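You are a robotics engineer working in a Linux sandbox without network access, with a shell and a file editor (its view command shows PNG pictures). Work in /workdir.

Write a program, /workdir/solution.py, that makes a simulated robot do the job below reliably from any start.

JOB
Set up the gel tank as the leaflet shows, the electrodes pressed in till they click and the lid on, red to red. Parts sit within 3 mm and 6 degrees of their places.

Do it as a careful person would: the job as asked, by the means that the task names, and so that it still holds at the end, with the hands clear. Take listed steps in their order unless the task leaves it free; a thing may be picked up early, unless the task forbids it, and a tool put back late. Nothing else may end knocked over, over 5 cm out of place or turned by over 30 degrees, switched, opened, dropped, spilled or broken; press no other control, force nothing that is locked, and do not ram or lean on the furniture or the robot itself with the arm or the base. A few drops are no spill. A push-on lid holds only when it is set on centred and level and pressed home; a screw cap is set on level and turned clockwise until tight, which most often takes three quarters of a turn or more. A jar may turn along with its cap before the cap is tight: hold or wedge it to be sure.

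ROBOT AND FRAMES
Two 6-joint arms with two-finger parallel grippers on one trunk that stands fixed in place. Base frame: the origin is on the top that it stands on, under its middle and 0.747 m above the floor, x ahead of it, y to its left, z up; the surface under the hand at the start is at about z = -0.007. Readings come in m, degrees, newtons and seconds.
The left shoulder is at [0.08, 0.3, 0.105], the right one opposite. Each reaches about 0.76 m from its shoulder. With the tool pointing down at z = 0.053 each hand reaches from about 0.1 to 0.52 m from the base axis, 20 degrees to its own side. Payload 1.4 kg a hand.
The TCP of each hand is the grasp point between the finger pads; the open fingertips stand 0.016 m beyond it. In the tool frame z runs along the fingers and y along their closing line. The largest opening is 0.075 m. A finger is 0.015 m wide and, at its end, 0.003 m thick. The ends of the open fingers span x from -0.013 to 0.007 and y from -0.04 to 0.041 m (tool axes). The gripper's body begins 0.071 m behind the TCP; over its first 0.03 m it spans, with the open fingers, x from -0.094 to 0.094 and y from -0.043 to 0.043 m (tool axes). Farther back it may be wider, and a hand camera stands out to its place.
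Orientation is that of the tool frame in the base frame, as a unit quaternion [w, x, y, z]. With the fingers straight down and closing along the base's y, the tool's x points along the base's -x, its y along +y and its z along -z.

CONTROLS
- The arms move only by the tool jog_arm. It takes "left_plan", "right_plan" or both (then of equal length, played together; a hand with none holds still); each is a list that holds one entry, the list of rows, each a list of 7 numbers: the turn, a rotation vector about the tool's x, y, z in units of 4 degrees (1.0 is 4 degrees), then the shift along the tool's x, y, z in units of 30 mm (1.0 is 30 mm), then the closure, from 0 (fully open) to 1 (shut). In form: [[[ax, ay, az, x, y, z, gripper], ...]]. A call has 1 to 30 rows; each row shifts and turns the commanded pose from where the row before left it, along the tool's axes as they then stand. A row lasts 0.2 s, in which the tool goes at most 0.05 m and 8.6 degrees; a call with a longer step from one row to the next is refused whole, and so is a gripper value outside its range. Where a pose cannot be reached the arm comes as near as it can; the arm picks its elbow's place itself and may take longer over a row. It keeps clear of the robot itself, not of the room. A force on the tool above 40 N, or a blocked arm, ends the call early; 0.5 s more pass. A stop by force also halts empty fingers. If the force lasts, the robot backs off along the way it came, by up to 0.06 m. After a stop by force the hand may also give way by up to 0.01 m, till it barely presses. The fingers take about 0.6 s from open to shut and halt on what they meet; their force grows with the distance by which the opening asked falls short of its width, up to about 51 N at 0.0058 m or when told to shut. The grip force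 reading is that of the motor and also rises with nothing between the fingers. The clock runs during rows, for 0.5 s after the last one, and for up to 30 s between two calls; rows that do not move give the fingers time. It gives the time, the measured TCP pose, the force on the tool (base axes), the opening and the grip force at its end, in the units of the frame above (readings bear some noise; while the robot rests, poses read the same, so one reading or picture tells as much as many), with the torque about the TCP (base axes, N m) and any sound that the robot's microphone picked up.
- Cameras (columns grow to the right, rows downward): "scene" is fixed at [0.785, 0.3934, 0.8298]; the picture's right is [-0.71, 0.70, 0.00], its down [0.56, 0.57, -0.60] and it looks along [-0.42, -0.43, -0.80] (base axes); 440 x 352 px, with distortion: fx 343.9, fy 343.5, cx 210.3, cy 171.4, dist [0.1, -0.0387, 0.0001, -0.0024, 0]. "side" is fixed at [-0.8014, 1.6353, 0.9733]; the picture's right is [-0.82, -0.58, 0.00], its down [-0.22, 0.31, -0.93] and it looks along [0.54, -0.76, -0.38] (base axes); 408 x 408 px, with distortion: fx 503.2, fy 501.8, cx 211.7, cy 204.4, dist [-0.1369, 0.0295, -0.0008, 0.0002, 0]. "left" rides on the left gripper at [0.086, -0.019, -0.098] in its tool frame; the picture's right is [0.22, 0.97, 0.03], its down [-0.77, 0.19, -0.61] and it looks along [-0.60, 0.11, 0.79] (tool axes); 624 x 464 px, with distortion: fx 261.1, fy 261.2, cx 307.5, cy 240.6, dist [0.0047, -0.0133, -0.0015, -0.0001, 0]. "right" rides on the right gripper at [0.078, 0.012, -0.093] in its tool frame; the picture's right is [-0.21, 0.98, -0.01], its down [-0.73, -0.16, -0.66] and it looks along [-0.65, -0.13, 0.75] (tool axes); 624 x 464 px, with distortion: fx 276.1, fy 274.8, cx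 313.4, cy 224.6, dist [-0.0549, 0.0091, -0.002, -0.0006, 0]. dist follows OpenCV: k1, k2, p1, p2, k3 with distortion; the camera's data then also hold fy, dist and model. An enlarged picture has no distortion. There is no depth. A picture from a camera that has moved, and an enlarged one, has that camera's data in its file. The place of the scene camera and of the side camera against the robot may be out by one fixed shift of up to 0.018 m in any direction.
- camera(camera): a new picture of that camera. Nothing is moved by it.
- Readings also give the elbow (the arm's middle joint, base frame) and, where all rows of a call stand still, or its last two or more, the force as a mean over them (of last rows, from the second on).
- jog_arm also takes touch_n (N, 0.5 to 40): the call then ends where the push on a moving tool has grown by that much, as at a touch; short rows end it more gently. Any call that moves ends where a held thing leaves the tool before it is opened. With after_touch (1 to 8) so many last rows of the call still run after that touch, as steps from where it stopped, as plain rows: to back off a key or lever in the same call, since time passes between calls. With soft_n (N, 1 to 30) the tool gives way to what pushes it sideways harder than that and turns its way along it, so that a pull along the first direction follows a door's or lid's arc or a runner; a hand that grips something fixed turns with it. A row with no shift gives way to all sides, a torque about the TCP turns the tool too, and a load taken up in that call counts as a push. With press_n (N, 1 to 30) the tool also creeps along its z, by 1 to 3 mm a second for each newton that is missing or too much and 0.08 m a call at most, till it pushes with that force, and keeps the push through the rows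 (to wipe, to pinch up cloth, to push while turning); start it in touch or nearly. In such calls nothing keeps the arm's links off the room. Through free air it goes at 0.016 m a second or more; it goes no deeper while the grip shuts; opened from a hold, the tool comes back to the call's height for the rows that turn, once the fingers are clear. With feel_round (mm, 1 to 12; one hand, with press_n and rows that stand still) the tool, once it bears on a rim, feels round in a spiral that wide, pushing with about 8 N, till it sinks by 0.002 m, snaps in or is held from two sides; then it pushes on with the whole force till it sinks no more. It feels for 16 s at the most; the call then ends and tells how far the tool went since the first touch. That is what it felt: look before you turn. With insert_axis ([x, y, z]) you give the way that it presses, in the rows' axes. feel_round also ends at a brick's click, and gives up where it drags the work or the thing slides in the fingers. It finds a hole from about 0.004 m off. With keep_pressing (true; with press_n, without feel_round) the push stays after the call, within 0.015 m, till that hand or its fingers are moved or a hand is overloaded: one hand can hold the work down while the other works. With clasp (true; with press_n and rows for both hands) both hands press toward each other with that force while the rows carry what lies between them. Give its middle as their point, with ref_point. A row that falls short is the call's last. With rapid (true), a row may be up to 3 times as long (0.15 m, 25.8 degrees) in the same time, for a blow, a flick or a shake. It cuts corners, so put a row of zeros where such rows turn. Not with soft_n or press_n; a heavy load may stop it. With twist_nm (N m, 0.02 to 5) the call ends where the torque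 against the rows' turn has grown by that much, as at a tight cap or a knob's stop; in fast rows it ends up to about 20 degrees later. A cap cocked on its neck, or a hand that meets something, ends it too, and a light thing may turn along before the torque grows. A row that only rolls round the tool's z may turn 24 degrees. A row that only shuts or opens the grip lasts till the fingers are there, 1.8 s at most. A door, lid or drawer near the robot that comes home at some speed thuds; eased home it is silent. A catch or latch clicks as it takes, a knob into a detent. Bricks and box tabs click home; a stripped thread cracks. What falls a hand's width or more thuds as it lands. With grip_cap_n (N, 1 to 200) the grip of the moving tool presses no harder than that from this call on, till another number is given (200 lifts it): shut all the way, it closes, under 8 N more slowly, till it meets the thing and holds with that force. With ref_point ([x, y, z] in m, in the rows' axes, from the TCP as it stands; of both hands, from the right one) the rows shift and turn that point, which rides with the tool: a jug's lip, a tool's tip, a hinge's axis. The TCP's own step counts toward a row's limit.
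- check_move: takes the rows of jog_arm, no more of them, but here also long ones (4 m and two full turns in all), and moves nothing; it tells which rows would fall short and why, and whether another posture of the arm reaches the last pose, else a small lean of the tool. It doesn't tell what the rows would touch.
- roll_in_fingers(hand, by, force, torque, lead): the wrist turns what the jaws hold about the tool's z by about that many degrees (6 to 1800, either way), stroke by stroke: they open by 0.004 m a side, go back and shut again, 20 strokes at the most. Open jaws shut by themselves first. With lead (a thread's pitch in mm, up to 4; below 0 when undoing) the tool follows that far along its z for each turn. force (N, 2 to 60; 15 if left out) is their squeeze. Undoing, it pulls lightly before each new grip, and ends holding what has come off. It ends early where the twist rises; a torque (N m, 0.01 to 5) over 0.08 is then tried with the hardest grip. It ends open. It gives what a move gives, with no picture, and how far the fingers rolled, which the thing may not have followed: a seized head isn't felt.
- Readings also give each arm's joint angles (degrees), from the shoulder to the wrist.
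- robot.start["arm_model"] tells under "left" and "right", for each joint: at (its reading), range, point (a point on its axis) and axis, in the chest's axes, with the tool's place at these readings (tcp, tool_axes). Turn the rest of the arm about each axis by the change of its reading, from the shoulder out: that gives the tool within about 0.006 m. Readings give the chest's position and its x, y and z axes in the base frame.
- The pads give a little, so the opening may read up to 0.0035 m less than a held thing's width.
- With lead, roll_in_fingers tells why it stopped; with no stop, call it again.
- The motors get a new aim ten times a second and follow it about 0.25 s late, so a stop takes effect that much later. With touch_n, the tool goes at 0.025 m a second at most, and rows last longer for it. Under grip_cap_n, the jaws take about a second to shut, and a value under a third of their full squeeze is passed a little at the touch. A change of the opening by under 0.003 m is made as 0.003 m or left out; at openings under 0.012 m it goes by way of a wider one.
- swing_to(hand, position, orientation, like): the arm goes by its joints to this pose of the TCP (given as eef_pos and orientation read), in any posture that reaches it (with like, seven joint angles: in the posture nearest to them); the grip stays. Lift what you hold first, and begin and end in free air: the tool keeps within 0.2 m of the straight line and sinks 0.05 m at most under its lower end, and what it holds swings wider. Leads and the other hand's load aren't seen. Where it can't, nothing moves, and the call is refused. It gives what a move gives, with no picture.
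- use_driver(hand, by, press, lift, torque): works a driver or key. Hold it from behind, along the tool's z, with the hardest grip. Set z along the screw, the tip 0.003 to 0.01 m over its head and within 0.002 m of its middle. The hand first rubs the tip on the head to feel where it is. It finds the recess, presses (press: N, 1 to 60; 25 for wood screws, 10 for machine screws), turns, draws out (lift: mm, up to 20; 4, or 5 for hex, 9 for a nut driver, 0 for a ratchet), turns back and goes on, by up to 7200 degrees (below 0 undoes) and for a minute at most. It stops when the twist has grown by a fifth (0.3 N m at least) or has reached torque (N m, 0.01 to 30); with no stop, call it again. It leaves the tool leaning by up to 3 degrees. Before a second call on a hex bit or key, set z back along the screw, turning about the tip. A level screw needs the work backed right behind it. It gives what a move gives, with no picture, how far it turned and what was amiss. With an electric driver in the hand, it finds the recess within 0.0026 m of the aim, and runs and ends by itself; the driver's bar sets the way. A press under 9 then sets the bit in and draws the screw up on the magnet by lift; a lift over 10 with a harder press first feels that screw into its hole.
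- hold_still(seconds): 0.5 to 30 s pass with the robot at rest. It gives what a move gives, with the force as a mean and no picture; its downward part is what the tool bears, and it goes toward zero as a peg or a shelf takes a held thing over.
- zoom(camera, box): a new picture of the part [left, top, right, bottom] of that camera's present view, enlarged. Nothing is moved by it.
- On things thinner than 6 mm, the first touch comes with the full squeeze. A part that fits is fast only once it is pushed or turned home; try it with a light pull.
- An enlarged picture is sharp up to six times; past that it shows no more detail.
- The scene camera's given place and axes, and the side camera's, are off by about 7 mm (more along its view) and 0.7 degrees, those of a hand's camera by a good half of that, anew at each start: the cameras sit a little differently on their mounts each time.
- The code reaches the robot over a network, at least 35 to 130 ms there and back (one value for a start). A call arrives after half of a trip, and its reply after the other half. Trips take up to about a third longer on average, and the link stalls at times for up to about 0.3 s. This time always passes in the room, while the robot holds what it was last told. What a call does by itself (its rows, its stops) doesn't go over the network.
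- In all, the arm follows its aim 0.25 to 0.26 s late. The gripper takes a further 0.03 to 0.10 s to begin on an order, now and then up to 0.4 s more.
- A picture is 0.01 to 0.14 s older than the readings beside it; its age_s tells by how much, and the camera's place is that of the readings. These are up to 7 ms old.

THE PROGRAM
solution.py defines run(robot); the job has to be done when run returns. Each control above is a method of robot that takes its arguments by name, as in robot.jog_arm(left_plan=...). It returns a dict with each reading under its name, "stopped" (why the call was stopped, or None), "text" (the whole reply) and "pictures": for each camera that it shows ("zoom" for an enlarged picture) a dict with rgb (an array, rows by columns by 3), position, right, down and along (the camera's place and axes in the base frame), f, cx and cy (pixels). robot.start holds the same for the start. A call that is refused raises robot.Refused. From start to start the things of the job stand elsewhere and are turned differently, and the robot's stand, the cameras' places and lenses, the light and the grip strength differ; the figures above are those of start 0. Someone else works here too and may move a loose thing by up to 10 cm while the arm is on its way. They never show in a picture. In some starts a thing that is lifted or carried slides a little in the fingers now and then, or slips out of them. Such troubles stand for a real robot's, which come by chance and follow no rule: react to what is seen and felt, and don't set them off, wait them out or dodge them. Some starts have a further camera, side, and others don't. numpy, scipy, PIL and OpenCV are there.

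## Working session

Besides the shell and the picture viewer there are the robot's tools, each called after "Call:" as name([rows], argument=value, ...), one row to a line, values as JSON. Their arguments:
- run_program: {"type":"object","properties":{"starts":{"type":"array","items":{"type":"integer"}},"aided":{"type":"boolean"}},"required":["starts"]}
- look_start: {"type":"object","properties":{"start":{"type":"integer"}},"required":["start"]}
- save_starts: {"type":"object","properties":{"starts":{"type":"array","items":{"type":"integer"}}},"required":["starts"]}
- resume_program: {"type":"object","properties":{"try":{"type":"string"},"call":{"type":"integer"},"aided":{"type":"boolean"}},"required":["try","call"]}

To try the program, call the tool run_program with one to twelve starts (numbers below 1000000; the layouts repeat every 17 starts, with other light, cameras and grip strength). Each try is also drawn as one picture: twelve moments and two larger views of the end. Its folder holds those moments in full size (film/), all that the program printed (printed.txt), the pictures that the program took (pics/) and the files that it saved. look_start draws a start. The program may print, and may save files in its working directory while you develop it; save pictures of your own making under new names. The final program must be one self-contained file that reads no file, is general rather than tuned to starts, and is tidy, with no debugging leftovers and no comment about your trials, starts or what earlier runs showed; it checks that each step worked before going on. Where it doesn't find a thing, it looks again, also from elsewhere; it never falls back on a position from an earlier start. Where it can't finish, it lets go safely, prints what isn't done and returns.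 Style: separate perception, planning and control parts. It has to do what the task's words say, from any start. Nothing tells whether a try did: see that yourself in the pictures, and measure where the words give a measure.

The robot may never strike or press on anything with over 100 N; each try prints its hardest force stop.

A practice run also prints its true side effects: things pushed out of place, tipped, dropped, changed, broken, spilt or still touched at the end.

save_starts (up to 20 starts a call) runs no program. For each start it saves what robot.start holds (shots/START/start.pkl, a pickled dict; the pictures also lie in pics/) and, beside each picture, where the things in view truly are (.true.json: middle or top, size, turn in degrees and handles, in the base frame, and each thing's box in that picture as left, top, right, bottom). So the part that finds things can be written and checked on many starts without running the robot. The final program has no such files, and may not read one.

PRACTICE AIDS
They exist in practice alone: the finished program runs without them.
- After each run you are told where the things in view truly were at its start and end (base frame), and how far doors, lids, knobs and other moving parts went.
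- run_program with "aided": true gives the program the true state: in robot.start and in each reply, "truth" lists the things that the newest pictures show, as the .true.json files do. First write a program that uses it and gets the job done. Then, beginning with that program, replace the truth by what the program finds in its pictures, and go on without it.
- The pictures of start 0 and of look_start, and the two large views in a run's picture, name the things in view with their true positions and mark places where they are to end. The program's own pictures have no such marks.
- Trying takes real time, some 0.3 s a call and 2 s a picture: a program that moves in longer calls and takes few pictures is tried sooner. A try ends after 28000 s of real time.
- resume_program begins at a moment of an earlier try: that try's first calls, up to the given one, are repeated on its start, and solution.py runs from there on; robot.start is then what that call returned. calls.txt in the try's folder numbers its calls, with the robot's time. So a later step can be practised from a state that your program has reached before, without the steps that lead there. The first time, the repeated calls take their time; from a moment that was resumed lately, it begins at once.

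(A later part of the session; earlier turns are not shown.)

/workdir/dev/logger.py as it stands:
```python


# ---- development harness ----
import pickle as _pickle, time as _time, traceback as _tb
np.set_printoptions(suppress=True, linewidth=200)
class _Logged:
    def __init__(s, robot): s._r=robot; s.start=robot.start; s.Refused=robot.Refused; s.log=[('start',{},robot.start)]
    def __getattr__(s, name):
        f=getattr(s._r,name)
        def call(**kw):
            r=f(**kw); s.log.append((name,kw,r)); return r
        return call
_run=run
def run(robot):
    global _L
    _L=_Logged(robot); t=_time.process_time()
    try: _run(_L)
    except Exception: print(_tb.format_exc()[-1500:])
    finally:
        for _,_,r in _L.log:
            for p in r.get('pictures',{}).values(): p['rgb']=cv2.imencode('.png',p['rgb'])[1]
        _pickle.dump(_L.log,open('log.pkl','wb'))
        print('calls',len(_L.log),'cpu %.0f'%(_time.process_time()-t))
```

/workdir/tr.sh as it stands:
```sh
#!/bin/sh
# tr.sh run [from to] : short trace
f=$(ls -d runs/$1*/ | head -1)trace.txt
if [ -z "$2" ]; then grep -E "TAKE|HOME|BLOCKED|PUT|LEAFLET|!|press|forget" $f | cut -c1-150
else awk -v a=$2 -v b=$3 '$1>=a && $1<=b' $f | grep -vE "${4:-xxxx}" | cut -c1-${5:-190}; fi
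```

Call:
run_program(starts=[26,28,29], aided=true)

```text
start 26: the program ran to its end; ended at 1693 s after 1715 calls; force stops 0; side effects: gt lid is still touched; picture: runs/012_start26/film.png
truly, at the start (base frame, m): gel tray middle [0.496, -0.214, 0.018], turned -59.0 degrees; casting gate middle [0.394, -0.399, 0.022], turned 81.0 degrees; casting gate middle [0.426, -0.438, 0.022], turned -79.0 degrees; blue gel comb middle [0.285, -0.413, 0.023], turned -85.0 degrees; green gel comb middle [0.285, -0.336, 0.019], turned 80.0 degrees; orange gel comb middle [0.263, -0.379, 0.019], turned 104.0 degrees; gel tank lid middle [0.359, 0.083, 0.026], turned 86.0 degrees; black electrode middle [0.243, 0.085, 0.034], turned -85.0 degrees; red electrode middle [0.243, 0.047, 0.034], turned 97.0 degrees; teal lab t-shirt middle [0.275, 0.366, 0.038], its own corners (two of the hem, then the upper outer ends) [[0.308, 0.467, -0.005], [0.293, 0.435, -0.005], [0.227, 0.46, 0.024], [0.241, 0.46, -0.003]], the middle of its top edge [0.257, 0.303, 0.069], 13% lying open; gel tank leaflet middle [0.562, 0.173, 0.126], turned -77.0 degrees; gel tank kit board middle [0.321, -0.15, 0.008], turned -85.0 degrees; gel tank middle [0.27, -0.154, 0.024], turned -85.0 degrees; teal sample box right side middle [0.286, -0.526, -0.19], turned to 0.0 degrees (shut 90.0, open 0.0); orange tube case middle [0.425, -0.611, -0.182], turned -128.0 degrees
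truly, at the end (base frame, m): gel tray middle [0.27, -0.154, 0.044], turned -85.0 degrees; casting gate middle [0.265, -0.101, 0.045], turned 94.0 degrees; casting gate middle [0.274, -0.208, 0.045], turned -86.0 degrees; blue gel comb middle [0.268, -0.127, 0.048], turned -85.0 degrees; green gel comb middle [0.27, -0.154, 0.048], turned 95.0 degrees; orange gel comb middle [0.273, -0.182, 0.048], turned 95.0 degrees; gel tank lid middle [0.26, -0.297, 0.169], turned 180.0 degrees; black electrode middle [0.262, -0.069, 0.046], turned 95.0 degrees; red electrode middle [0.276, -0.239, 0.046], turned 95.0 degrees; teal lab t-shirt middle [0.275, 0.366, 0.038], its own corners (two of the hem, then the upper outer ends) [[0.308, 0.467, -0.005], [0.293, 0.435, -0.005], [0.227, 0.46, 0.024], [0.241, 0.46, -0.003]], the middle of its top edge [0.257, 0.303, 0.069], 13% lying open; gel tank middle [0.269, -0.154, 0.024], turned -85.0 degrees; gel tank kit board middle [0.321, -0.15, 0.008], turned -85.0 degrees; gel tank leaflet middle [0.562, 0.173, 0.126], turned -77.0 degrees
truly, parts that move: teal sample box right side turns from 90 (shut) to 0 (open) degrees: 0 at the start, 0 to 0 on the way, 0 at the end
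Trouble with the lid: it doesn't go into its seat.
Trouble with the lid: it doesn't go into its seat.
Trouble with the lid: it doesn't go into its seat.
Trouble with the lid: it doesn't go into its seat.
Trouble with the lid: it doesn't go into its seat.
Trouble with the lid: it doesn't go into its seat.
Trouble with the lid: it doesn't go into its seat.
Trouble with the lid: it doesn't go into its seat.
Trouble with the lid: it doesn't go into its seat.
Not done, because the lid could not be seated. Not in place: lid.
calls 1716 cpu 79

start 28: the program ran to its end; ended at 608 s after 341 calls; force stops 0; side effects: none; picture: runs/012_start28/film.png
truly, at the start (base frame, m): gel tray middle [0.388, -0.391, 0.019], turned -77.0 degrees; casting gate middle [0.314, -0.488, 0.02], turned 68.0 degrees; casting gate middle [0.321, -0.533, 0.02], turned 84.0 degrees; blue gel comb middle [0.195, -0.474, 0.021], turned -97.0 degrees; green gel comb middle [0.203, -0.4, 0.017], turned 79.0 degrees; orange gel comb middle [0.195, -0.425, 0.017], turned 75.0 degrees; gel tank lid middle [0.365, 0.007, 0.024], turned 86.0 degrees; black electrode middle [0.256, 0.028, 0.032], turned -97.0 degrees; red electrode middle [0.255, -0.031, 0.032], turned 78.0 degrees; teal lab t-shirt middle [0.344, 0.295, 0.035], its own corners (two of the hem, then the upper outer ends) [[0.397, 0.387, -0.008], [0.375, 0.358, -0.008], [0.316, 0.396, 0.021], [0.329, 0.393, -0.006]], the middle of its top edge [0.315, 0.238, 0.068], 13% lying open; gel tank leaflet middle [0.586, 0.064, 0.123], turned -98.0 degrees; gel tank middle [0.233, -0.214, 0.022], turned -97.0 degrees; vacuum manifold kit board middle [0.488, 0.002, -0.184], turned -97.0 degrees; gel tank kit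 board middle [0.286, -0.221, 0.006], turned -97.0 degrees
truly, at the end (base frame, m): gel tray middle [0.233, -0.214, 0.042], turned 83.0 degrees; casting gate middle [0.314, -0.488, 0.02], turned 68.0 degrees; casting gate middle [0.321, -0.533, 0.02], turned 84.0 degrees; blue gel comb middle [0.195, -0.474, 0.021], turned -97.0 degrees; green gel comb middle [0.203, -0.4, 0.017], turned 79.0 degrees; orange gel comb middle [0.195, -0.425, 0.017], turned 75.0 degrees; gel tank lid middle [0.365, 0.007, 0.024], turned 86.0 degrees; black electrode middle [0.244, -0.128, 0.044], turned -97.0 degrees; red electrode middle [0.223, -0.301, 0.044], turned 83.0 degrees; teal lab t-shirt middle [0.344, 0.295, 0.036], its own corners (two of the hem, then the upper outer ends) [[0.397, 0.387, -0.008], [0.375, 0.358, -0.008], [0.316, 0.396, 0.021], [0.329, 0.393, -0.006]], the middle of its top edge [0.315, 0.238, 0.068], 13% lying open; gel tank middle [0.233, -0.214, 0.022], turned -97.0 degrees; gel tank kit board middle [0.286, -0.221, 0.006], turned -97.0 degrees; gel tank leaflet middle [0.628, 0.073, 0.123], turned -89.0 degrees
Trouble with the first gate: the first gate isn't where it was.
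Trouble with the first gate: the first gate isn't where it was.
Trouble with the first gate: no arm can take it to its seat from where it is.
Trouble with the first gate: no arm can take it to its seat from where it is.
Trouble with the first gate: no arm can take it to its seat from where it is.
Trouble with the first gate: no arm can take it to its seat from where it is.
Trouble with the first gate: no arm can take it to its seat from where it is.
Trouble with the first gate: no arm can take it to its seat from where it is.
Trouble with the first gate: no arm can take it to its seat from where it is.
Trouble with the first gate: no arm can take it to its seat from where it is.
Not done, because the first gate could not be seated. Not in place: lid, blue comb, green comb, orange comb, first gate, second gate.
calls 342 cpu 50

start 29: the program did not end by itself; ended at 1662 s after 1716 calls; force stops 0; side effects: gt lid is still touched; ts shirt is still touched; picture: runs/012_start29/film.png
truly, at the start (base frame, m): gel tray middle [0.395, -0.274, 0.021], turned -88.0 degrees; casting gate middle [0.396, -0.501, 0.022], turned 110.0 degrees; casting gate middle [0.421, -0.536, 0.022], turned 86.0 degrees; blue gel comb middle [0.278, -0.485, 0.023], turned -85.0 degrees; green gel comb middle [0.271, -0.397, 0.023], turned 95.0 degrees; orange gel comb middle [0.282, -0.421, 0.02], turned 99.0 degrees; gel tank lid middle [0.365, 0.029, 0.027], turned 95.0 degrees; black electrode middle [0.237, 0.03, 0.035], turned -85.0 degrees; red electrode middle [0.242, -0.033, 0.035], turned 95.0 degrees; teal lab t-shirt middle [0.288, 0.311, 0.04], its own corners (two of the hem, then the upper outer ends) [[0.307, 0.405, -0.006], [0.291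, 0.372, -0.006], [0.224, 0.399, 0.021], [0.237, 0.391, 0.013]], the middle of its top edge [0.27, 0.26, 0.075], 13% lying open; gel tank leaflet middle [0.566, 0.102, 0.125], turned -84.0 degrees; luer adapter middle [0.364, 0.343, -0.167], turned -85.0 degrees; luer adapter middle [0.417, 0.348, -0.167], turned -85.0 degrees; port stopper middle [0.475, 0.352, -0.168], turned -85.0 degrees; gel tank middle [0.264, -0.217, 0.024], turned -85.0 degrees; gel tank kit board middle [0.317, -0.213, 0.008], turned -85.0 degrees
truly, at the end (base frame, m): gel tray middle [0.263, -0.218, 0.045], turned 94.0 degrees; casting gate middle [0.259, -0.163, 0.046], turned 94.0 degrees; casting gate middle [0.268, -0.274, 0.046], turned 94.0 degrees; blue gel comb middle [0.261, -0.189, 0.049], turned -86.0 degrees; green gel comb middle [0.264, -0.219, 0.049], turned 94.0 degrees; orange gel comb middle [0.266, -0.248, 0.049], turned 94.0 degrees; gel tank lid middle [0.262, -0.217, 0.068], turned -86.0 degrees; black electrode middle [0.256, -0.13, 0.047], turned -86.0 degrees; red electrode middle [0.27, -0.307, 0.047], turned 94.0 degrees; gel tank middle [0.263, -0.218, 0.024], turned -86.0 degrees; gel tank kit board middle [0.317, -0.214, 0.008], turned -85.0 degrees; teal lab t-shirt middle [0.28, 0.267, 0.046], its own corners (two of the hem, then the upper outer ends) [[0.407, 0.397, -0.006], [0.295, 0.365, -0.006], [0.218, 0.337, 0.048], [0.317, 0.263, 0.053]], the middle of its top edge [0.222, 0.23, 0.036], 16% lying open; gel tank leaflet middle [0.566, 0.102, 0.125], turned -84.0 degrees; luer adapter middle [0.364, 0.343, -0.167], turned -85.0 degrees; luer adapter middle [0.417, 0.348, -0.167], turned -85.0 degrees; port stopper middle [0.475, 0.352, -0.168],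 turned -85.0 degrees
Trouble with the lid: it can't be made out in the fingers.
Trouble with the lid: it doesn't go into its seat.
Trouble with the lid: it doesn't go into its seat.
Trouble with the lid: it doesn't go into its seat.
Trouble with the lid: it doesn't go into its seat.
Trouble with the lid: it doesn't go into its seat.
Trouble with the lid: it doesn't go into its seat.
Trouble with the lid: it doesn't go into its seat.
Trouble with the lid: it doesn't go into its seat.
```

```bash
cd /workdir && ./tr.sh 012_start26 | sed -n '/TAKE lid/,$p' | head -16; echo; ./tr.sh 012_start26 | grep BLOCKED | head -9; echo; ./tr.sh 012_start29 | grep -E "TAKE lid|BLOCKED|!" | head -8; tail -3 runs/012_start29/calls.txt | cut -c1-200; tail -3 runs/012_start29/printed.txt; ls -la runs/012_start29 | head -12; grep -c heard runs/012_start2[69]/trace.txt
```

```text
321 TAKE lid left lean -12 open 27 [359.  82.   0.]
336 PUT lid [395.  -9.  -0.] 110
344 TAKE lid right lean 0 open 27 [395. -10.   1.]
375   press (14,) {} [ 269.9 -155.7   92.8] f [-0.4, -2.0, 12.4] {}
376   press (22,) {} [ 270.2 -156.1   92.1] f [-1.0, -0.7, 17.8] {}
377   press (29,) {} [ 268.9 -155.7   89.9] f [-1.9, -0.5, 25.6] {}
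378   press (35,) {} [ 268.3 -156.1   87.7] f [-0.7, -1.7, 30.3] {}
378 BLOCKED lid [-1.  -3.7 -6.1 -1.5 -0.2  0.4] scale 0.940
393   press (14,) {} [ 269.8 -156.4   92.9] f [1.7, 0.7, 12.1] {}
394   press (22,) {} [ 269.8 -156.2   92.3] f [-0.6, -0.4, 18.5] {}
395   press (29,) {} [ 268.9 -157.    90.4] f [-0.6, 0.0, 25.0] {}
396   press (35,) {} [ 268.1 -157.    87.7] f [-0.6, -0.6, 28.6] {}
396 BLOCKED lid [-0.3 -3.4 -6.1 -0.9 -0.1  0.3] scale 0.940
411   press (14,) {} [ 269.8 -155.3   92.5] f [-1.2, -0.7, 10.4] {}
412   press (22,) {} [ 270.  -155.6   92. ] f [0.9, -0.5, 21.6] {}
413   press (29,) {} [ 268.7 -156.    90.1] f [0.5, 0.4, 25.4] {}

378 BLOCKED lid [-1.  -3.7 -6.1 -1.5 -0.2  0.4] scale 0.940
396 BLOCKED lid [-0.3 -3.4 -6.1 -0.9 -0.1  0.3] scale 0.940
414 BLOCKED lid [-1.6 -3.5 -6.2 -1.  -0.2 -0.1] scale 0.940
432 BLOCKED lid [-0.1 -2.2 -6.3 -1.  -0.2  0.2] scale 0.940
444 BLOCKED lid [-0.3 -3.6 -6.1 -0.8 -0.2  0. ] scale 0.940
467 BLOCKED lid [ 0.1 -2.  -6.4 -1.3 -0.1  0.3] scale 0.940
480 BLOCKED lid [-2.3 -3.6 -6.3  0.1 -0.   0.3] scale 0.940
496 BLOCKED lid [-0.2 -3.3 -6.5 -0.6  0.1  0.3] scale 0.940
513 BLOCKED lid [ 0.1 -3.3 -6.3 -1.4 -0.4 -0.2] scale 0.940

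272 BLOCKED blue comb [ 0.1 -2.9 13.5 -1.  -0.3 -0.3] scale 0.973
362 TAKE lid right lean -12 open 28 [366.  30.  -0.]
382   ! take Setback("it can't be made out in the fingers")
401 BLOCKED lid [ 0.9 -2.9 -5.1 -1.1 -0.4  0.1] scale 0.972
414 BLOCKED lid [ 2.4 -0.4  4.8 -0.2 -0.5  0.4] scale 0.972
430 BLOCKED lid [ 0.7 -2.6 -5.2 -0.8 -0.5  0.1] scale 0.972
446 BLOCKED lid [ 0.4 -3.1 -5.4 -1.4 -0.8  0.3] scale 0.972
462 BLOCKED lid [ 1.5 -3.2 -5.2 -1.3 -0.6  0.2] scale 0.972
1714 1658.2 s jog_arm
1715 1659.9 s jog_arm
1716 1661.7 s jog_arm
Trouble with the lid: it doesn't go into its seat.
Trouble with the lid: it doesn't go into its seat.
Trouble with the lid: it doesn't go into its seat.
total 2696
drwxr-xr-x  4 agent agent    4096 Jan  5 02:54 .
drwxr-xr-x 28 agent agent    4096 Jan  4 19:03 ..
-rw-r--r--  1 agent agent   34231 Jan  1  1970 calls.txt
drwxr-xr-x  2 agent agent    4096 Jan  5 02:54 film
-rw-r--r--  1 agent agent 1458848 Jan  1  1970 film.png
drwxr-xr-x  2 agent agent   53248 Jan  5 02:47 pics
-rw-r--r--  1 agent agent     467 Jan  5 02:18 printed.txt
-rw-r--r--  1 agent agent  972704 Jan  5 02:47 snap.pkl
-rw-r--r--  1 agent agent   86948 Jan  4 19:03 solution.py
-rw-r--r--  1 agent agent  118165 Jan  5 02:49 trace.txt
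runs/012_start26/trace.txt:2
runs/012_start29/trace.txt:2
```

```bash
cd /workdir && grep -E "found .* gate|forget|TAKE|HOME" runs/012_start28/trace.txt | cut -c1-100 | head -50
```

```text
7   found first gate [ 257. -117.   -1.] 83 up 0.99
10   found second gate [ 594. -342.   -3.] 173 up 1.00
15   found second gate [ 611. -526.   -3.] 77 up 1.00
24   forget first gate 1 [ 256. -115.   -1.]
25   found first gate [ 546. -109.   -2.] -10 up 1.00
28   forget first gate 1 [ 551. -110.   -5.]
28   forget second gate 1 [ 616. -527.   -4.]
28   found first gate [262.  32.  -4.] 83 up 1.00
29   found second gate [255.  33.  -4.] 83 up 1.00
42 TAKE red electrode right lean 0 open 24 [256. -29.  -1.]
73 HOME red electrode [-0.3 -0.4  0.9 -0.2 -0.2  0.2] scale 0.956
78 TAKE black electrode right lean 0 open 24 [257.  31.  -0.]
95   forget tray 7 [ 387. -390.   -2.]
98   forget first gate 1 [261.  32.  -1.]
98   forget second gate 1 [255.  32.  -4.]
110 HOME black electrode [ 0.2 -0.1  0.5  0.2  0.4 -0.1] scale 0.954
115 TAKE tray right lean 0 open 17 [ 387. -389.   -1.]
152 HOME tray [ 0.2  0.1  0.6  0.2 -0.1  0.1] scale 0.954
160   found first gate [535. -83.   2.] -12 up 1.00
169   forget first gate 1 [535. -83.   2.]
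178   found first gate [ 495. -128.   -2.] 90 up 1.00
181   found second gate [ 313. -488.   -2.] 68 up 1.00
184   forget first gate 1 [ 497. -127.   -4.]
184   found first gate [ 657. -230.   -2.] 99 up 1.00
189   forget first gate 1 [ 658. -229.   -2.]
191   found first gate [ 728. -414.    1.] -5 up 1.00
196   forget first gate 1 [ 730. -414.   -0.]
202   found first gate [516. -73.   9.] -7 up 1.00
206 TAKE first gate right lean 12 open 20 [517. -72.  12.]
210   forget first gate 2 [516. -72.  12.]
234   found first gate [ 587. -346.   -2.] 174 up 1.00
241   found first gate [ 320. -533.   -1.] 84 up 1.00
246   forget first gate 1 [ 320. -533.   -1.]
248   found first gate [ 610. -523.   -2.] 77 up 1.00
251   forget first gate 1 [ 612. -524.   -3.]
259   found first gate [ 595. -256.   -2.] -6 up 1.00
266   found first gate [531. -89.  -4.] -7 up 1.00
272 TAKE first gate right lean 12 open 20 [531. -89.  -6.]
276   forget first gate 2 [531. -89.  -6.]
278   found first gate [600. -88.  -2.] 0 up 1.00
282   forget first gate 1 [599. -88.  -1.]
290   found first gate [520. -95.  -3.] -178 up 1.00
302   found first gate [ 578. -348.    5.] 175 up 1.00
305   found first gate [ 725. -420.    2.] -6 up 1.00
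318   forget first gate 1 [ 727. -420.    1.]
320   found first gate [ 567. -136.   -2.] 91 up 1.00
324   forget first gate 1 [ 568. -136.   -2.]
329   found first gate [ 594. -242.    2.] 174 up 1.00
336   found first gate [593. -85.   4.] -2 up 1.00
```

View /workdir/runs/012_start29/film.png

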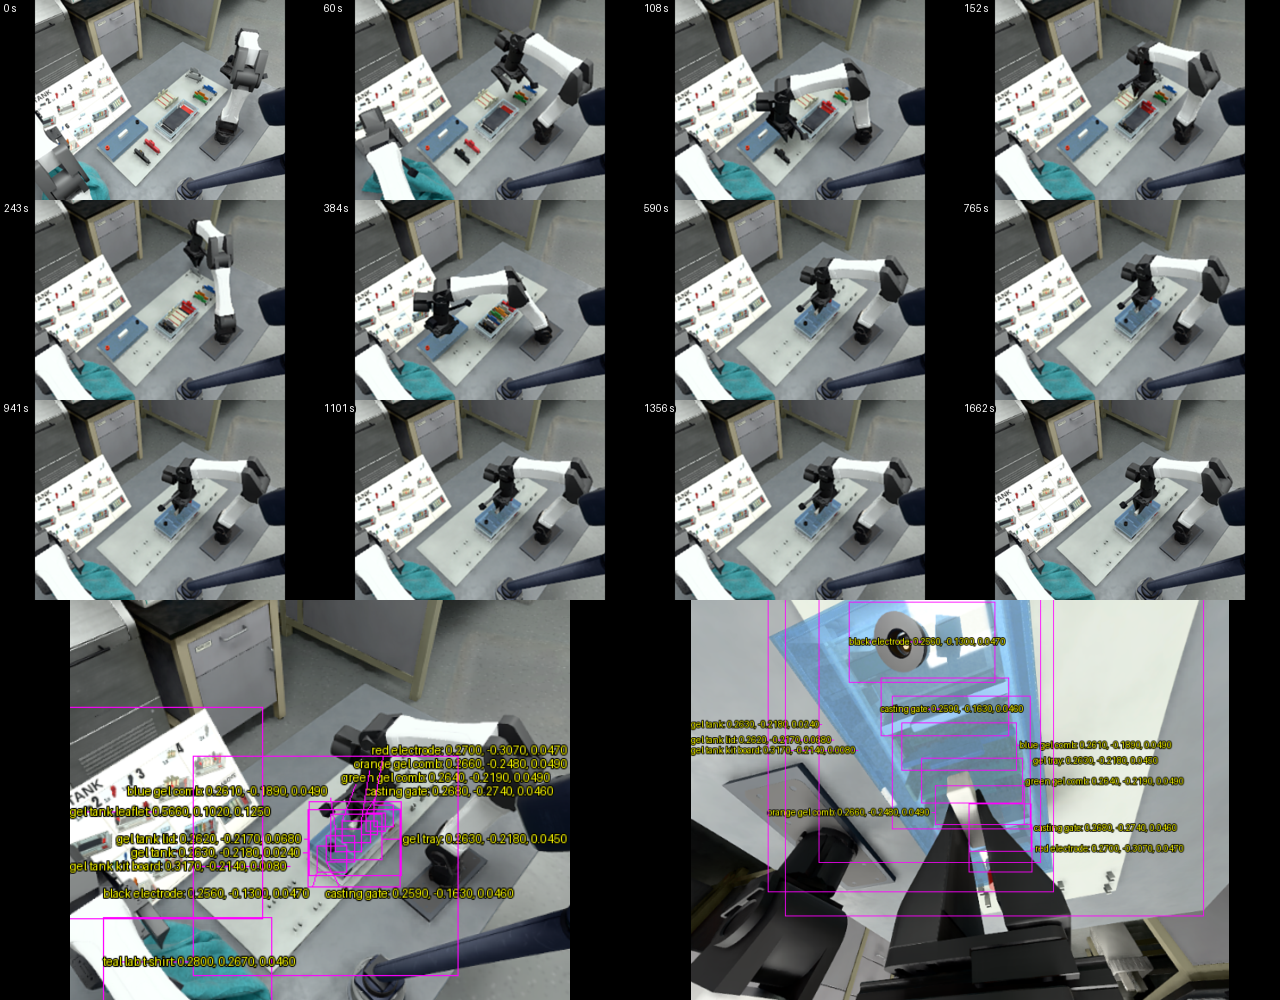

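```bash
cd /workdir; ls; wc -l src/*.py dev/*.py; cat build.sh; ls runs | tail -20
```

```text
__pycache__
build.sh
dev
mont.py
pics
runs
shots
solution.py
src
start0
tmp
tr.sh
   144 src/a_geometry.py
   228 src/b_kit.py
   325 src/c_vision.py
   360 src/d_world.py
    28 src/e_leaflet.py
   282 src/f_planning.py
   371 src/g_control.py
    72 dev/base.py
    42 dev/camerr.py
    53 dev/dimfit.py
    43 dev/fingfit.py
    10 dev/fric.py
    24 dev/geo.py
    15 dev/layouts.py
    23 dev/logger.py
    39 dev/off.py
    22 dev/ov1.py
    21 dev/regr.py
   211 dev/shapes.py
    11 dev/show.py
    10 dev/show2.py
    18 dev/slip.py
     6 dev/sub.py
    28 dev/t_col.py
    42 dev/t_plan.py
    31 dev/t_stats.py
    28 dev/t_survey.py
    51 dev/trace.py
     6 dev/truth.py
    12 dev/view.py
  2556 total
#!/bin/sh
# ./build.sh [final]
cd /workdir; cat src/*.py > solution.py
[ "$1" = final ] || cat dev/trace.py dev/logger.py >> solution.py
python3 -m py_compile solution.py
006_start12
006_start13
006_start6
007_start13
007_start7
009_start17
009_start18
009_start19
009_start20
009_start21
009_start22
009_start23
009_start24
009_start25
010_start24
011_start26
011_start28
012_start26
012_start28
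012_start29
```

```bash
cd /workdir; cat src/a_geometry.py src/b_kit.py
```

```text
"""Sets up the gel tank as its leaflet shows: electrodes, tray, gates, combs and lid.

Perception fits solid models of the kit to the hand cameras' pictures and keeps one belief about
where the parts are and how the arms' readings err. Planning picks an arm, a grip and a way for
each part. Control carries that out, looks at the result and tries again where it has to.

Poses are 4 x 4 matrices. Units are metres and radians, but the models are drawn in millimetres.
"""
import itertools
from contextlib import suppress
from dataclasses import dataclass, field
from functools import cached_property, lru_cache, partial

import cv2
import numpy as np
from numpy.linalg import inv, norm
from scipy.linalg import block_diag
from scipy.spatial import ConvexHull, cKDTree
from scipy.spatial.transform import Rotation

# ==================================================================================================
# Geometry
# ==================================================================================================

MM = 1e-3
DEG = np.pi / 180
X, Y, Z = np.eye(3)
BOTH = (-1, 1)
SIDES = ("left", "right")


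def rot(vector):
    return cv2.Rodrigues(np.asarray(vector, float))[0]


def about(axis, angles):
    """The rotations about one axis by each of some angles."""
    cross, angles = np.cross(np.eye(3), axis), np.asarray(angles)[..., None, None]
    return np.eye(3) + np.sin(angles) * cross + (1 - np.cos(angles)) * (cross @ cross)


def rotvec(rotation):
    return Rotation.from_matrix(rotation).as_rotvec()


def pose(rotation=np.eye(3), position=(0, 0, 0)):
    """A pose, or a stack of them for a stack of rotations."""
    matrix = np.zeros((*np.shape(rotation)[:-2], 4, 4))
    matrix[..., :3, :3], matrix[..., :3, 3], matrix[..., 3, 3] = rotation, position, 1
    return matrix


def shift(vector):
    return pose(position=vector)


def turn(vector):
    return pose(rot(vector))


def twist(step):
    """The pose made of a shift (first three numbers) and a rotation vector (last three)."""
    return pose(rot(step[3:]), step[:3])


def between(start, end):
    """The twist that leads from one pose to another, in the axes of the first."""
    step = inv(start) @ end
    return np.r_[step[:3, 3], rotvec(step[:3, :3])]


def apply(matrix, points):
    """Points moved by a pose, or by each of a stack of poses."""
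    moved = np.atleast_2d(points) @ matrix[..., :3, :3].swapaxes(-1, -2) + matrix[..., None, :3, 3]
    return moved if np.ndim(points) > 1 else moved[..., 0, :]


def unit(vectors):
    return vectors / np.maximum(norm(vectors, axis=-1, keepdims=True), 1e-12)


def bearing(vectors):
    return np.arctan2(vectors[..., 1], vectors[..., 0])


def wrapped(angle):
    return (angle + np.pi) % (2 * np.pi) - np.pi


def spread(millimetres, degrees):
    """The covariance of a twist from its standard deviations (one for all axes, or three)."""
    return np.diag(np.r_[np.ones(3) * millimetres * MM, np.ones(3) * degrees * DEG] ** 2)


class Chain:
    """An arm's kinematics: a turret, three joints that pitch, one that yaws and one that rolls."""

    JOINTS = [0, 1, 3, 4, 5, 6]

    def __init__(self, model, chest):
        self.at = np.radians(model["at"])[self.JOINTS]
        self.low, self.high = np.radians(model["range"])[self.JOINTS].T
        self.points = np.array(model["point"])[self.JOINTS] + chest
        self.axes = unit(np.array(model["axis"])[self.JOINTS])
        tool_axes = Rotation.from_matrix(np.transpose(model["tool_axes"])).as_matrix()
        self.home = pose(tool_axes, np.add(model["tcp"], chest))
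        self.foot = self.points[0] * [1, 1, 0]
        self.wrist = self.points[5] + self.axes[5] * ((self.points[4] - self.points[5]) @ self.axes[5])
        self.wrist_in_tool = apply(inv(self.home), self.wrist)
        self.plane = np.cross(self.axes[1], Z) + 1j * Z

    def forward(self, joints):
        result = np.eye(4)
        for point, axis, angle in zip(self.points, self.axes, joints - self.at):
            rotation = rot(axis * angle)
            result = result @ pose(rotation, point - rotation @ point)
        return result @ self.home

    def inverse(self, tool):
        """Joint angles for a pose, or for a stack. Places in the arm's plane are complex numbers."""
        _, across, _, _, yaw_axis, roll_axis = self.axes
        wrist = apply(tool, self.wrist_in_tool) - self.foot
        turret = wrapped(bearing(wrist) - bearing(self.wrist - self.foot))
        rest = about(Z, -turret) @ tool[..., :3, :3] @ self.home[:3, :3].T
        pointing = rest @ roll_axis
        yaw = np.arcsin(np.clip(pointing @ across, -1, 1)) - np.arcsin(across @ roll_axis)
        yaw *= np.sign(np.linalg.det([across, yaw_axis, roll_axis]))
        pitch = np.angle((roll_axis @ self.plane) / (pointing @ self.plane))
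        upper, lower = np.diff(self.points[1:4], axis=0) @ self.plane
        end = ((about(Z, -turret) @ wrist[..., None])[..., 0] + self.foot - self.points[1]) @ self.plane
        end -= np.exp(-1j * pitch) * ((self.wrist - self.points[3]) @ self.plane)
        cosine = (abs(end) ** 2 - abs(upper) ** 2 - abs(lower) ** 2) / (2 * abs(upper * lower))
        elbow = np.arccos(np.clip(cosine, -1, 1)) - np.angle(upper / lower)
        shoulder = np.angle((upper + lower * np.exp(-1j * elbow)) / end)
        rolled = (about(across, pitch) @ about(yaw_axis, yaw)).swapaxes(-1, -2) @ rest @ yaw_axis
        roll = np.arctan2(rolled @ np.cross(roll_axis, yaw_axis), rolled @ yaw_axis)
        angles = [turret * self.axes[0, 2], shoulder, elbow, pitch - shoulder - elbow, yaw, roll]
        return wrapped(self.at + np.stack(angles, -1))

    def margin(self, joints):
        """How far the joints are from their limits, and the elbow from being nearly straight."""
        upper, lower = np.diff(self.points[1:4], axis=0) @ self.plane
        bend = np.angle(upper / lower) + joints[..., 2] - self.at[2]
        return np.minimum(np.minimum(joints - self.low, self.high - joints).min(-1), (bend - 18 * DEG) / 2)


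# ==================================================================================================
# Models of the kit and of the hand
# ==================================================================================================

# Red, green, blue and opacity.
PAINTS = {
    "ground": (.66, .66, .66, 1), "grey": (.58, .58, .59, 1), "white": (.88, .87, .85, 1),
    "dark": (.2, .2, .23, 1), "black": (.12, .12, .12, 1), "red": (.75, .15, .13, 1),
    "gold": (.65, .45, .1, 1), "cream": (.8, .8, .64, 1), "blue": (.13, .3, .72, 1),
    "green": (.15, .55, .28, 1), "orange": (.85, .45, .12, 1), "glass": (.55, .68, .75, .45),
    "tinted": (.25, .42, .62, .75),
}
RGBA = np.array(list(PAINTS.values()))
TEETH = {"blue": 6, "green": 8, "orange": 12}


class Shape:
    """A union of painted convex solids, each given by its corners in millimetres."""

    SPACING = 2.5 * MM

    def __init__(self, solids):
        self.drawing = solids
        self.solids = [corners * MM for _, corners in solids]
        self.paint = np.array([list(PAINTS).index(paint) for paint, _ in solids])
        self.corners = np.concatenate(self.solids)
        self.low, self.high = self.corners.min(0), self.corners.max(0)
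        self.planes = [self._planes(corners) for corners in self.solids]
        self.faces = np.concatenate(self.planes)
        self.first_face = np.cumsum([0] + [len(planes) for planes in self.planes[:-1]])

    @staticmethod
    def _planes(corners):
        planes = ConvexHull(corners).equations
        return planes[np.unique(planes.round(6) + 0., axis=0, return_index=True)[1]]

    def gaps(self, points):
        """Roughly how far each point is from each solid; below zero inside it."""
        heights = points @ self.faces[:, :3].T + self.faces[:, 3]
        return np.maximum.reduceat(heights, self.first_face, axis=1)

    def paint_at(self, points):
        inside = self.gaps(points) < 0
        return np.where(inside.any(1), self.paint[inside.argmax(1)], -1)

    def hits(self, eye, rays):
        """At which multiple of each ray it enters each solid; infinite where it misses."""
        depth = -(self.faces[:, :3] @ eye + self.faces[:, 3]).astype(np.float32)
        slope = (self.faces[:, :3] @ rays.T).astype(np.float32)
        slope[slope == 0] = 1e-12
        crossing = depth[:, None] / slope
        enter = np.maximum.reduceat(np.where(slope < 0, crossing, 0), self.first_face)
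        leave = np.minimum.reduceat(np.where(slope > 0, crossing, np.inf), self.first_face)
        return np.where(enter < leave, enter, np.inf).T

    @cached_property
    def edges(self):
        """Each edge's two ends, the normals of its two faces and its paint."""
        found = []
        for corners, planes, paint in zip(self.solids, self.planes, self.paint):
            lies_on = abs(corners @ planes[:, :3].T + planes[:, 3]) < 1e-6
            for a, b in itertools.combinations(range(len(planes)), 2):
                ends = corners[lies_on[:, a] & lies_on[:, b]]
                if len(ends) == 2 and norm(ends[1] - ends[0]) > 1.5 * MM:
                    found.append((*ends, planes[a, :3], planes[b, :3], paint))
        return found

    @cached_property
    def samples(self):
        """Short pieces of the edges that can show: not buried, not on a flat seam, not doubled."""
        rows = []
        for start, end, first, second, paint in self.edges:
            length = norm(end - start)
            count = int(np.ceil(length / self.SPACING / max(1, length / .025) ** .5))
            rows += [(start + (end - start) * (i + .5) / count, (end - start) / length,
                      first, second, Z, length / count, first @ second > .8, paint)
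                     for i in range(count)]
        vectors = [(name, float, 3) for name in ("point", "tangent", "first", "second", "outward")]
        pieces = np.rec.array(rows, vectors + [("length", float), ("smooth", bool), ("paint", int)])
        ways = (pieces.first + pieces.second, pieces.first - pieces.second, pieces.second - pieces.first)
        around = np.array([self.paint_at(pieces.point + .04 * MM * way) for way in ways])
        clear, same = (around < 0) | (RGBA[around, 3] < 1), around == pieces.paint
        pieces.outward = unit((np.array(ways) * clear[..., None]).sum(0))
        keep = clear.any(0) & (pieces.smooth | same[0] | (same[1] == same[2]))
        for a, b in sorted(cKDTree(pieces.point).query_pairs(.15 * MM)):
            if keep[a] and keep[b]:
                keep[a if clear[1:, b].all() else b] = False
        return pieces[keep]


def block(x, y, z):
    """A box's corners; each extent is a pair, or a half width about zero."""
    spans = [(-span, span) if np.isscalar(span) else span for span in (x, y, z)]
    return np.array(list(itertools.product(*spans)), float)


def drum(x, radius, heights):
    angles = np.linspace(0, 2 * np.pi, 14, endpoint=False)
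    return np.array([[x + radius * np.cos(a), radius * np.sin(a), z] for z in heights for a in angles])


def mirrored(solids, *axes):
    """The solids together with their mirror images along the given axes."""
    for axis in axes:
        solids = solids + [(paint, corners * (1 - 2 * axis)) for paint, corners in solids]
    return solids


def tank_solids():
    ribs = [("white", block((x - 1.6, x + 1.6), (37.8, 42.3), (z, 49.6)))
            for x, z in ((52.5, 25.6), (62.8, 25.6), (84.5, 13.4), (99, 13.4))]
    return [
        ("black", block(116, 55.8, (0, 2.3))), ("grey", block(116, 55.8, (2.3, 10))),
        ("white", block(106.8, 48.4, (10, 13.4))), ("dark", block(64.3, 42.3, (13.4, 25.6))),
        ("red", block((66.5, 99.8), 37.3, (13.4, 13.5))),
        ("black", block((-99.8, -66.5), 37.3, (13.4, 13.5))),
        *mirrored([("glass", block(106.8, (42.3, 48.4), (13.4, 50))),
                   ("glass", block(110.8, (48.4, 52.4), (39.3, 43.8)))], Y),
        *mirrored([("glass", block((100.6, 106.8), 42.3, (13.4, 50))),
                   ("glass", block((106.8, 110.8), 48.4, (39.3, 43.8)))], X),
        *mirrored(ribs, X, Y),
    ]


def tray_solids():
    return [
        ("cream", block(50, 37.2, (2.8, 4.4))),
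        *[("red", block((x - 3, x + 3), 36, (4.4, 4.5))) for x in (-30, 0, 30)],
        *mirrored([("cream", block(50, (37.2, 41.3), (2.8, 14.4)))], Y),
        *mirrored([("cream", block((2.5, 27.5), (37.2, 41.3), (14.4, 22.7))),
                   ("cream", block((32.5, 50), (37.2, 41.3), (14.4, 22.7))),
                   ("cream", block((7.3, 22.7), (37.7, 40.9), (22.7, 43.7)))], X, Y),
    ]


def electrode_solids(paint):
    return [
        (paint, block(4.9, 41.5, (2.3, 8.3))), (paint, block(4.9, 41.5, (26.6, 34))),
        *mirrored([(paint, block(4.9, (32.1, 41.5), (8.3, 26.6)))], Y),
        (paint, block(4.9, 12.5, (34, 57.4))), ("gold", drum(0, 1.9, (57.4, 71))),
    ]


def gate_solids():
    return [("grey", block(3, 41.5, (2.1, 28))), ("grey", block(3, 17.7, (28, 45.4))),
            *mirrored([("black", block((3, 3.1), 36.1, (2.3, 5.4)))], X)]


def comb_solids(paint):
    pitch = 68 / TEETH[paint]
    teeth = [(paint, block(.8, (y + .17 * pitch, y + .83 * pitch), (0, 9)))
             for y in np.arange(TEETH[paint]) * pitch - 34]
    return [(paint, block(2, 41, (9, 24))), (paint, block(2, 17.6, (24, 39.7))), *teeth]


def lid_solids():
    return [("tinted", block(110, 52, (0, 35.2))), ("white", block(24.6, 6.9, (35.2, 54.2))),
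            ("red", drum(91, 9.1, (35.2, 48.5))), ("black", drum(-91, 9.1, (35.2, 48.5)))]


@lru_cache(None)
def finger_shape(opening, scale=1):
    """Both fingers in the tool's axes, opening millimetres apart, measured in the kit's scale."""
    tip, neck, root = (block(x, (opening / 2, opening / 2 + thickness), (z,)) / scale
                       for x, thickness, z in (((-7.3, 5.5), 2.7, 14.5), ((-27.6, 7.1), 7, -15.2),
                                               ((-55.2, 9.1), 21.7, -55)))
    return Shape(mirrored([("black", np.r_[tip, neck]), ("black", np.r_[neck, root])], Y))


PALM = Shape([("black", block((-94, 10), 65, (-110, -57)))])


@dataclass
class Tab:
    """A place to grip: the middle of its top, the axis to close along, and sizes in millimetres."""

    top: tuple
    closing: np.ndarray
    thickness: float
    depth: float
    slides: tuple = (0,)

    @property
    def middle(self):
        return self.top - self.depth / 2 * Z


@dataclass(eq=False)
class Thing:
    """A piece of the kit. Its origin is the middle of its underside; the tank's red end is at +x."""

    name: str
    shape: Shape
    marks: dict
    tabs: list = field(default_factory=list)
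    reversible: bool = True
    least_quality: float = .27
    holder: object = None
    seated: bool = False
    sightings: int = 0
    misses: int = 0


def make_kit():
    """The things by name. Their marks are points that have to show in a certain colour."""
    plate = block((0,), (-30, -15, 0, 15, 30), (14, 21))
    frame = np.r_[block((0,), (-36, -18, 0, 18, 36), (30,)), block((0,), 6, (42, 52))]
    things = [
        Thing("tank", Shape(tank_solids()), {"red": block((72, 82, 92), (-25, 0, 25), (13.5,))},
              reversible=False, least_quality=.3),
        Thing("tray", Shape(tray_solids()),
              {"red": block((-30, 0, 30), (-24, -8, 8, 24), (4.5,)),
               "cream": block((-42, -15, 15, 42), (-20, 0, 20), (4.5,))},
              [Tab((x, y, 43.7), Y, 3.6, 15) for x in (-15, 15) for y in (-39.3, 39.3)]),
        Thing("lid", Shape(lid_solids()),
              {"tinted": block((-65, -45, 45, 65), 30, (35,)), "red": drum(91, 6, (44,))},
              [Tab((0, 0, 54.2), Y, 14, 15), Tab((0, 0, 54.2), X, 50, 15)], reversible=False),
    ]
    things += [Thing(f"{paint} electrode", Shape(electrode_solids(paint)), {paint: frame},
                     [Tab((0, 0, 57.4), X, 10, 20)], least_quality=.38) for paint in ("red", "black")]
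    things += [Thing(f"{paint} comb", Shape(comb_solids(paint)), {paint: plate},
                     [Tab((0, 0, 39.7), X, 4, 14, (0, -8, 8))]) for paint in TEETH]
    things += [Thing(f"{which} gate", Shape(gate_solids()), {"grey": plate},
                     [Tab((0, 0, 45.7), X, 6, 16, (0, -8, 8))], least_quality=.34)
               for which in ("first", "second")]
    return {thing.name: thing for thing in things}
```

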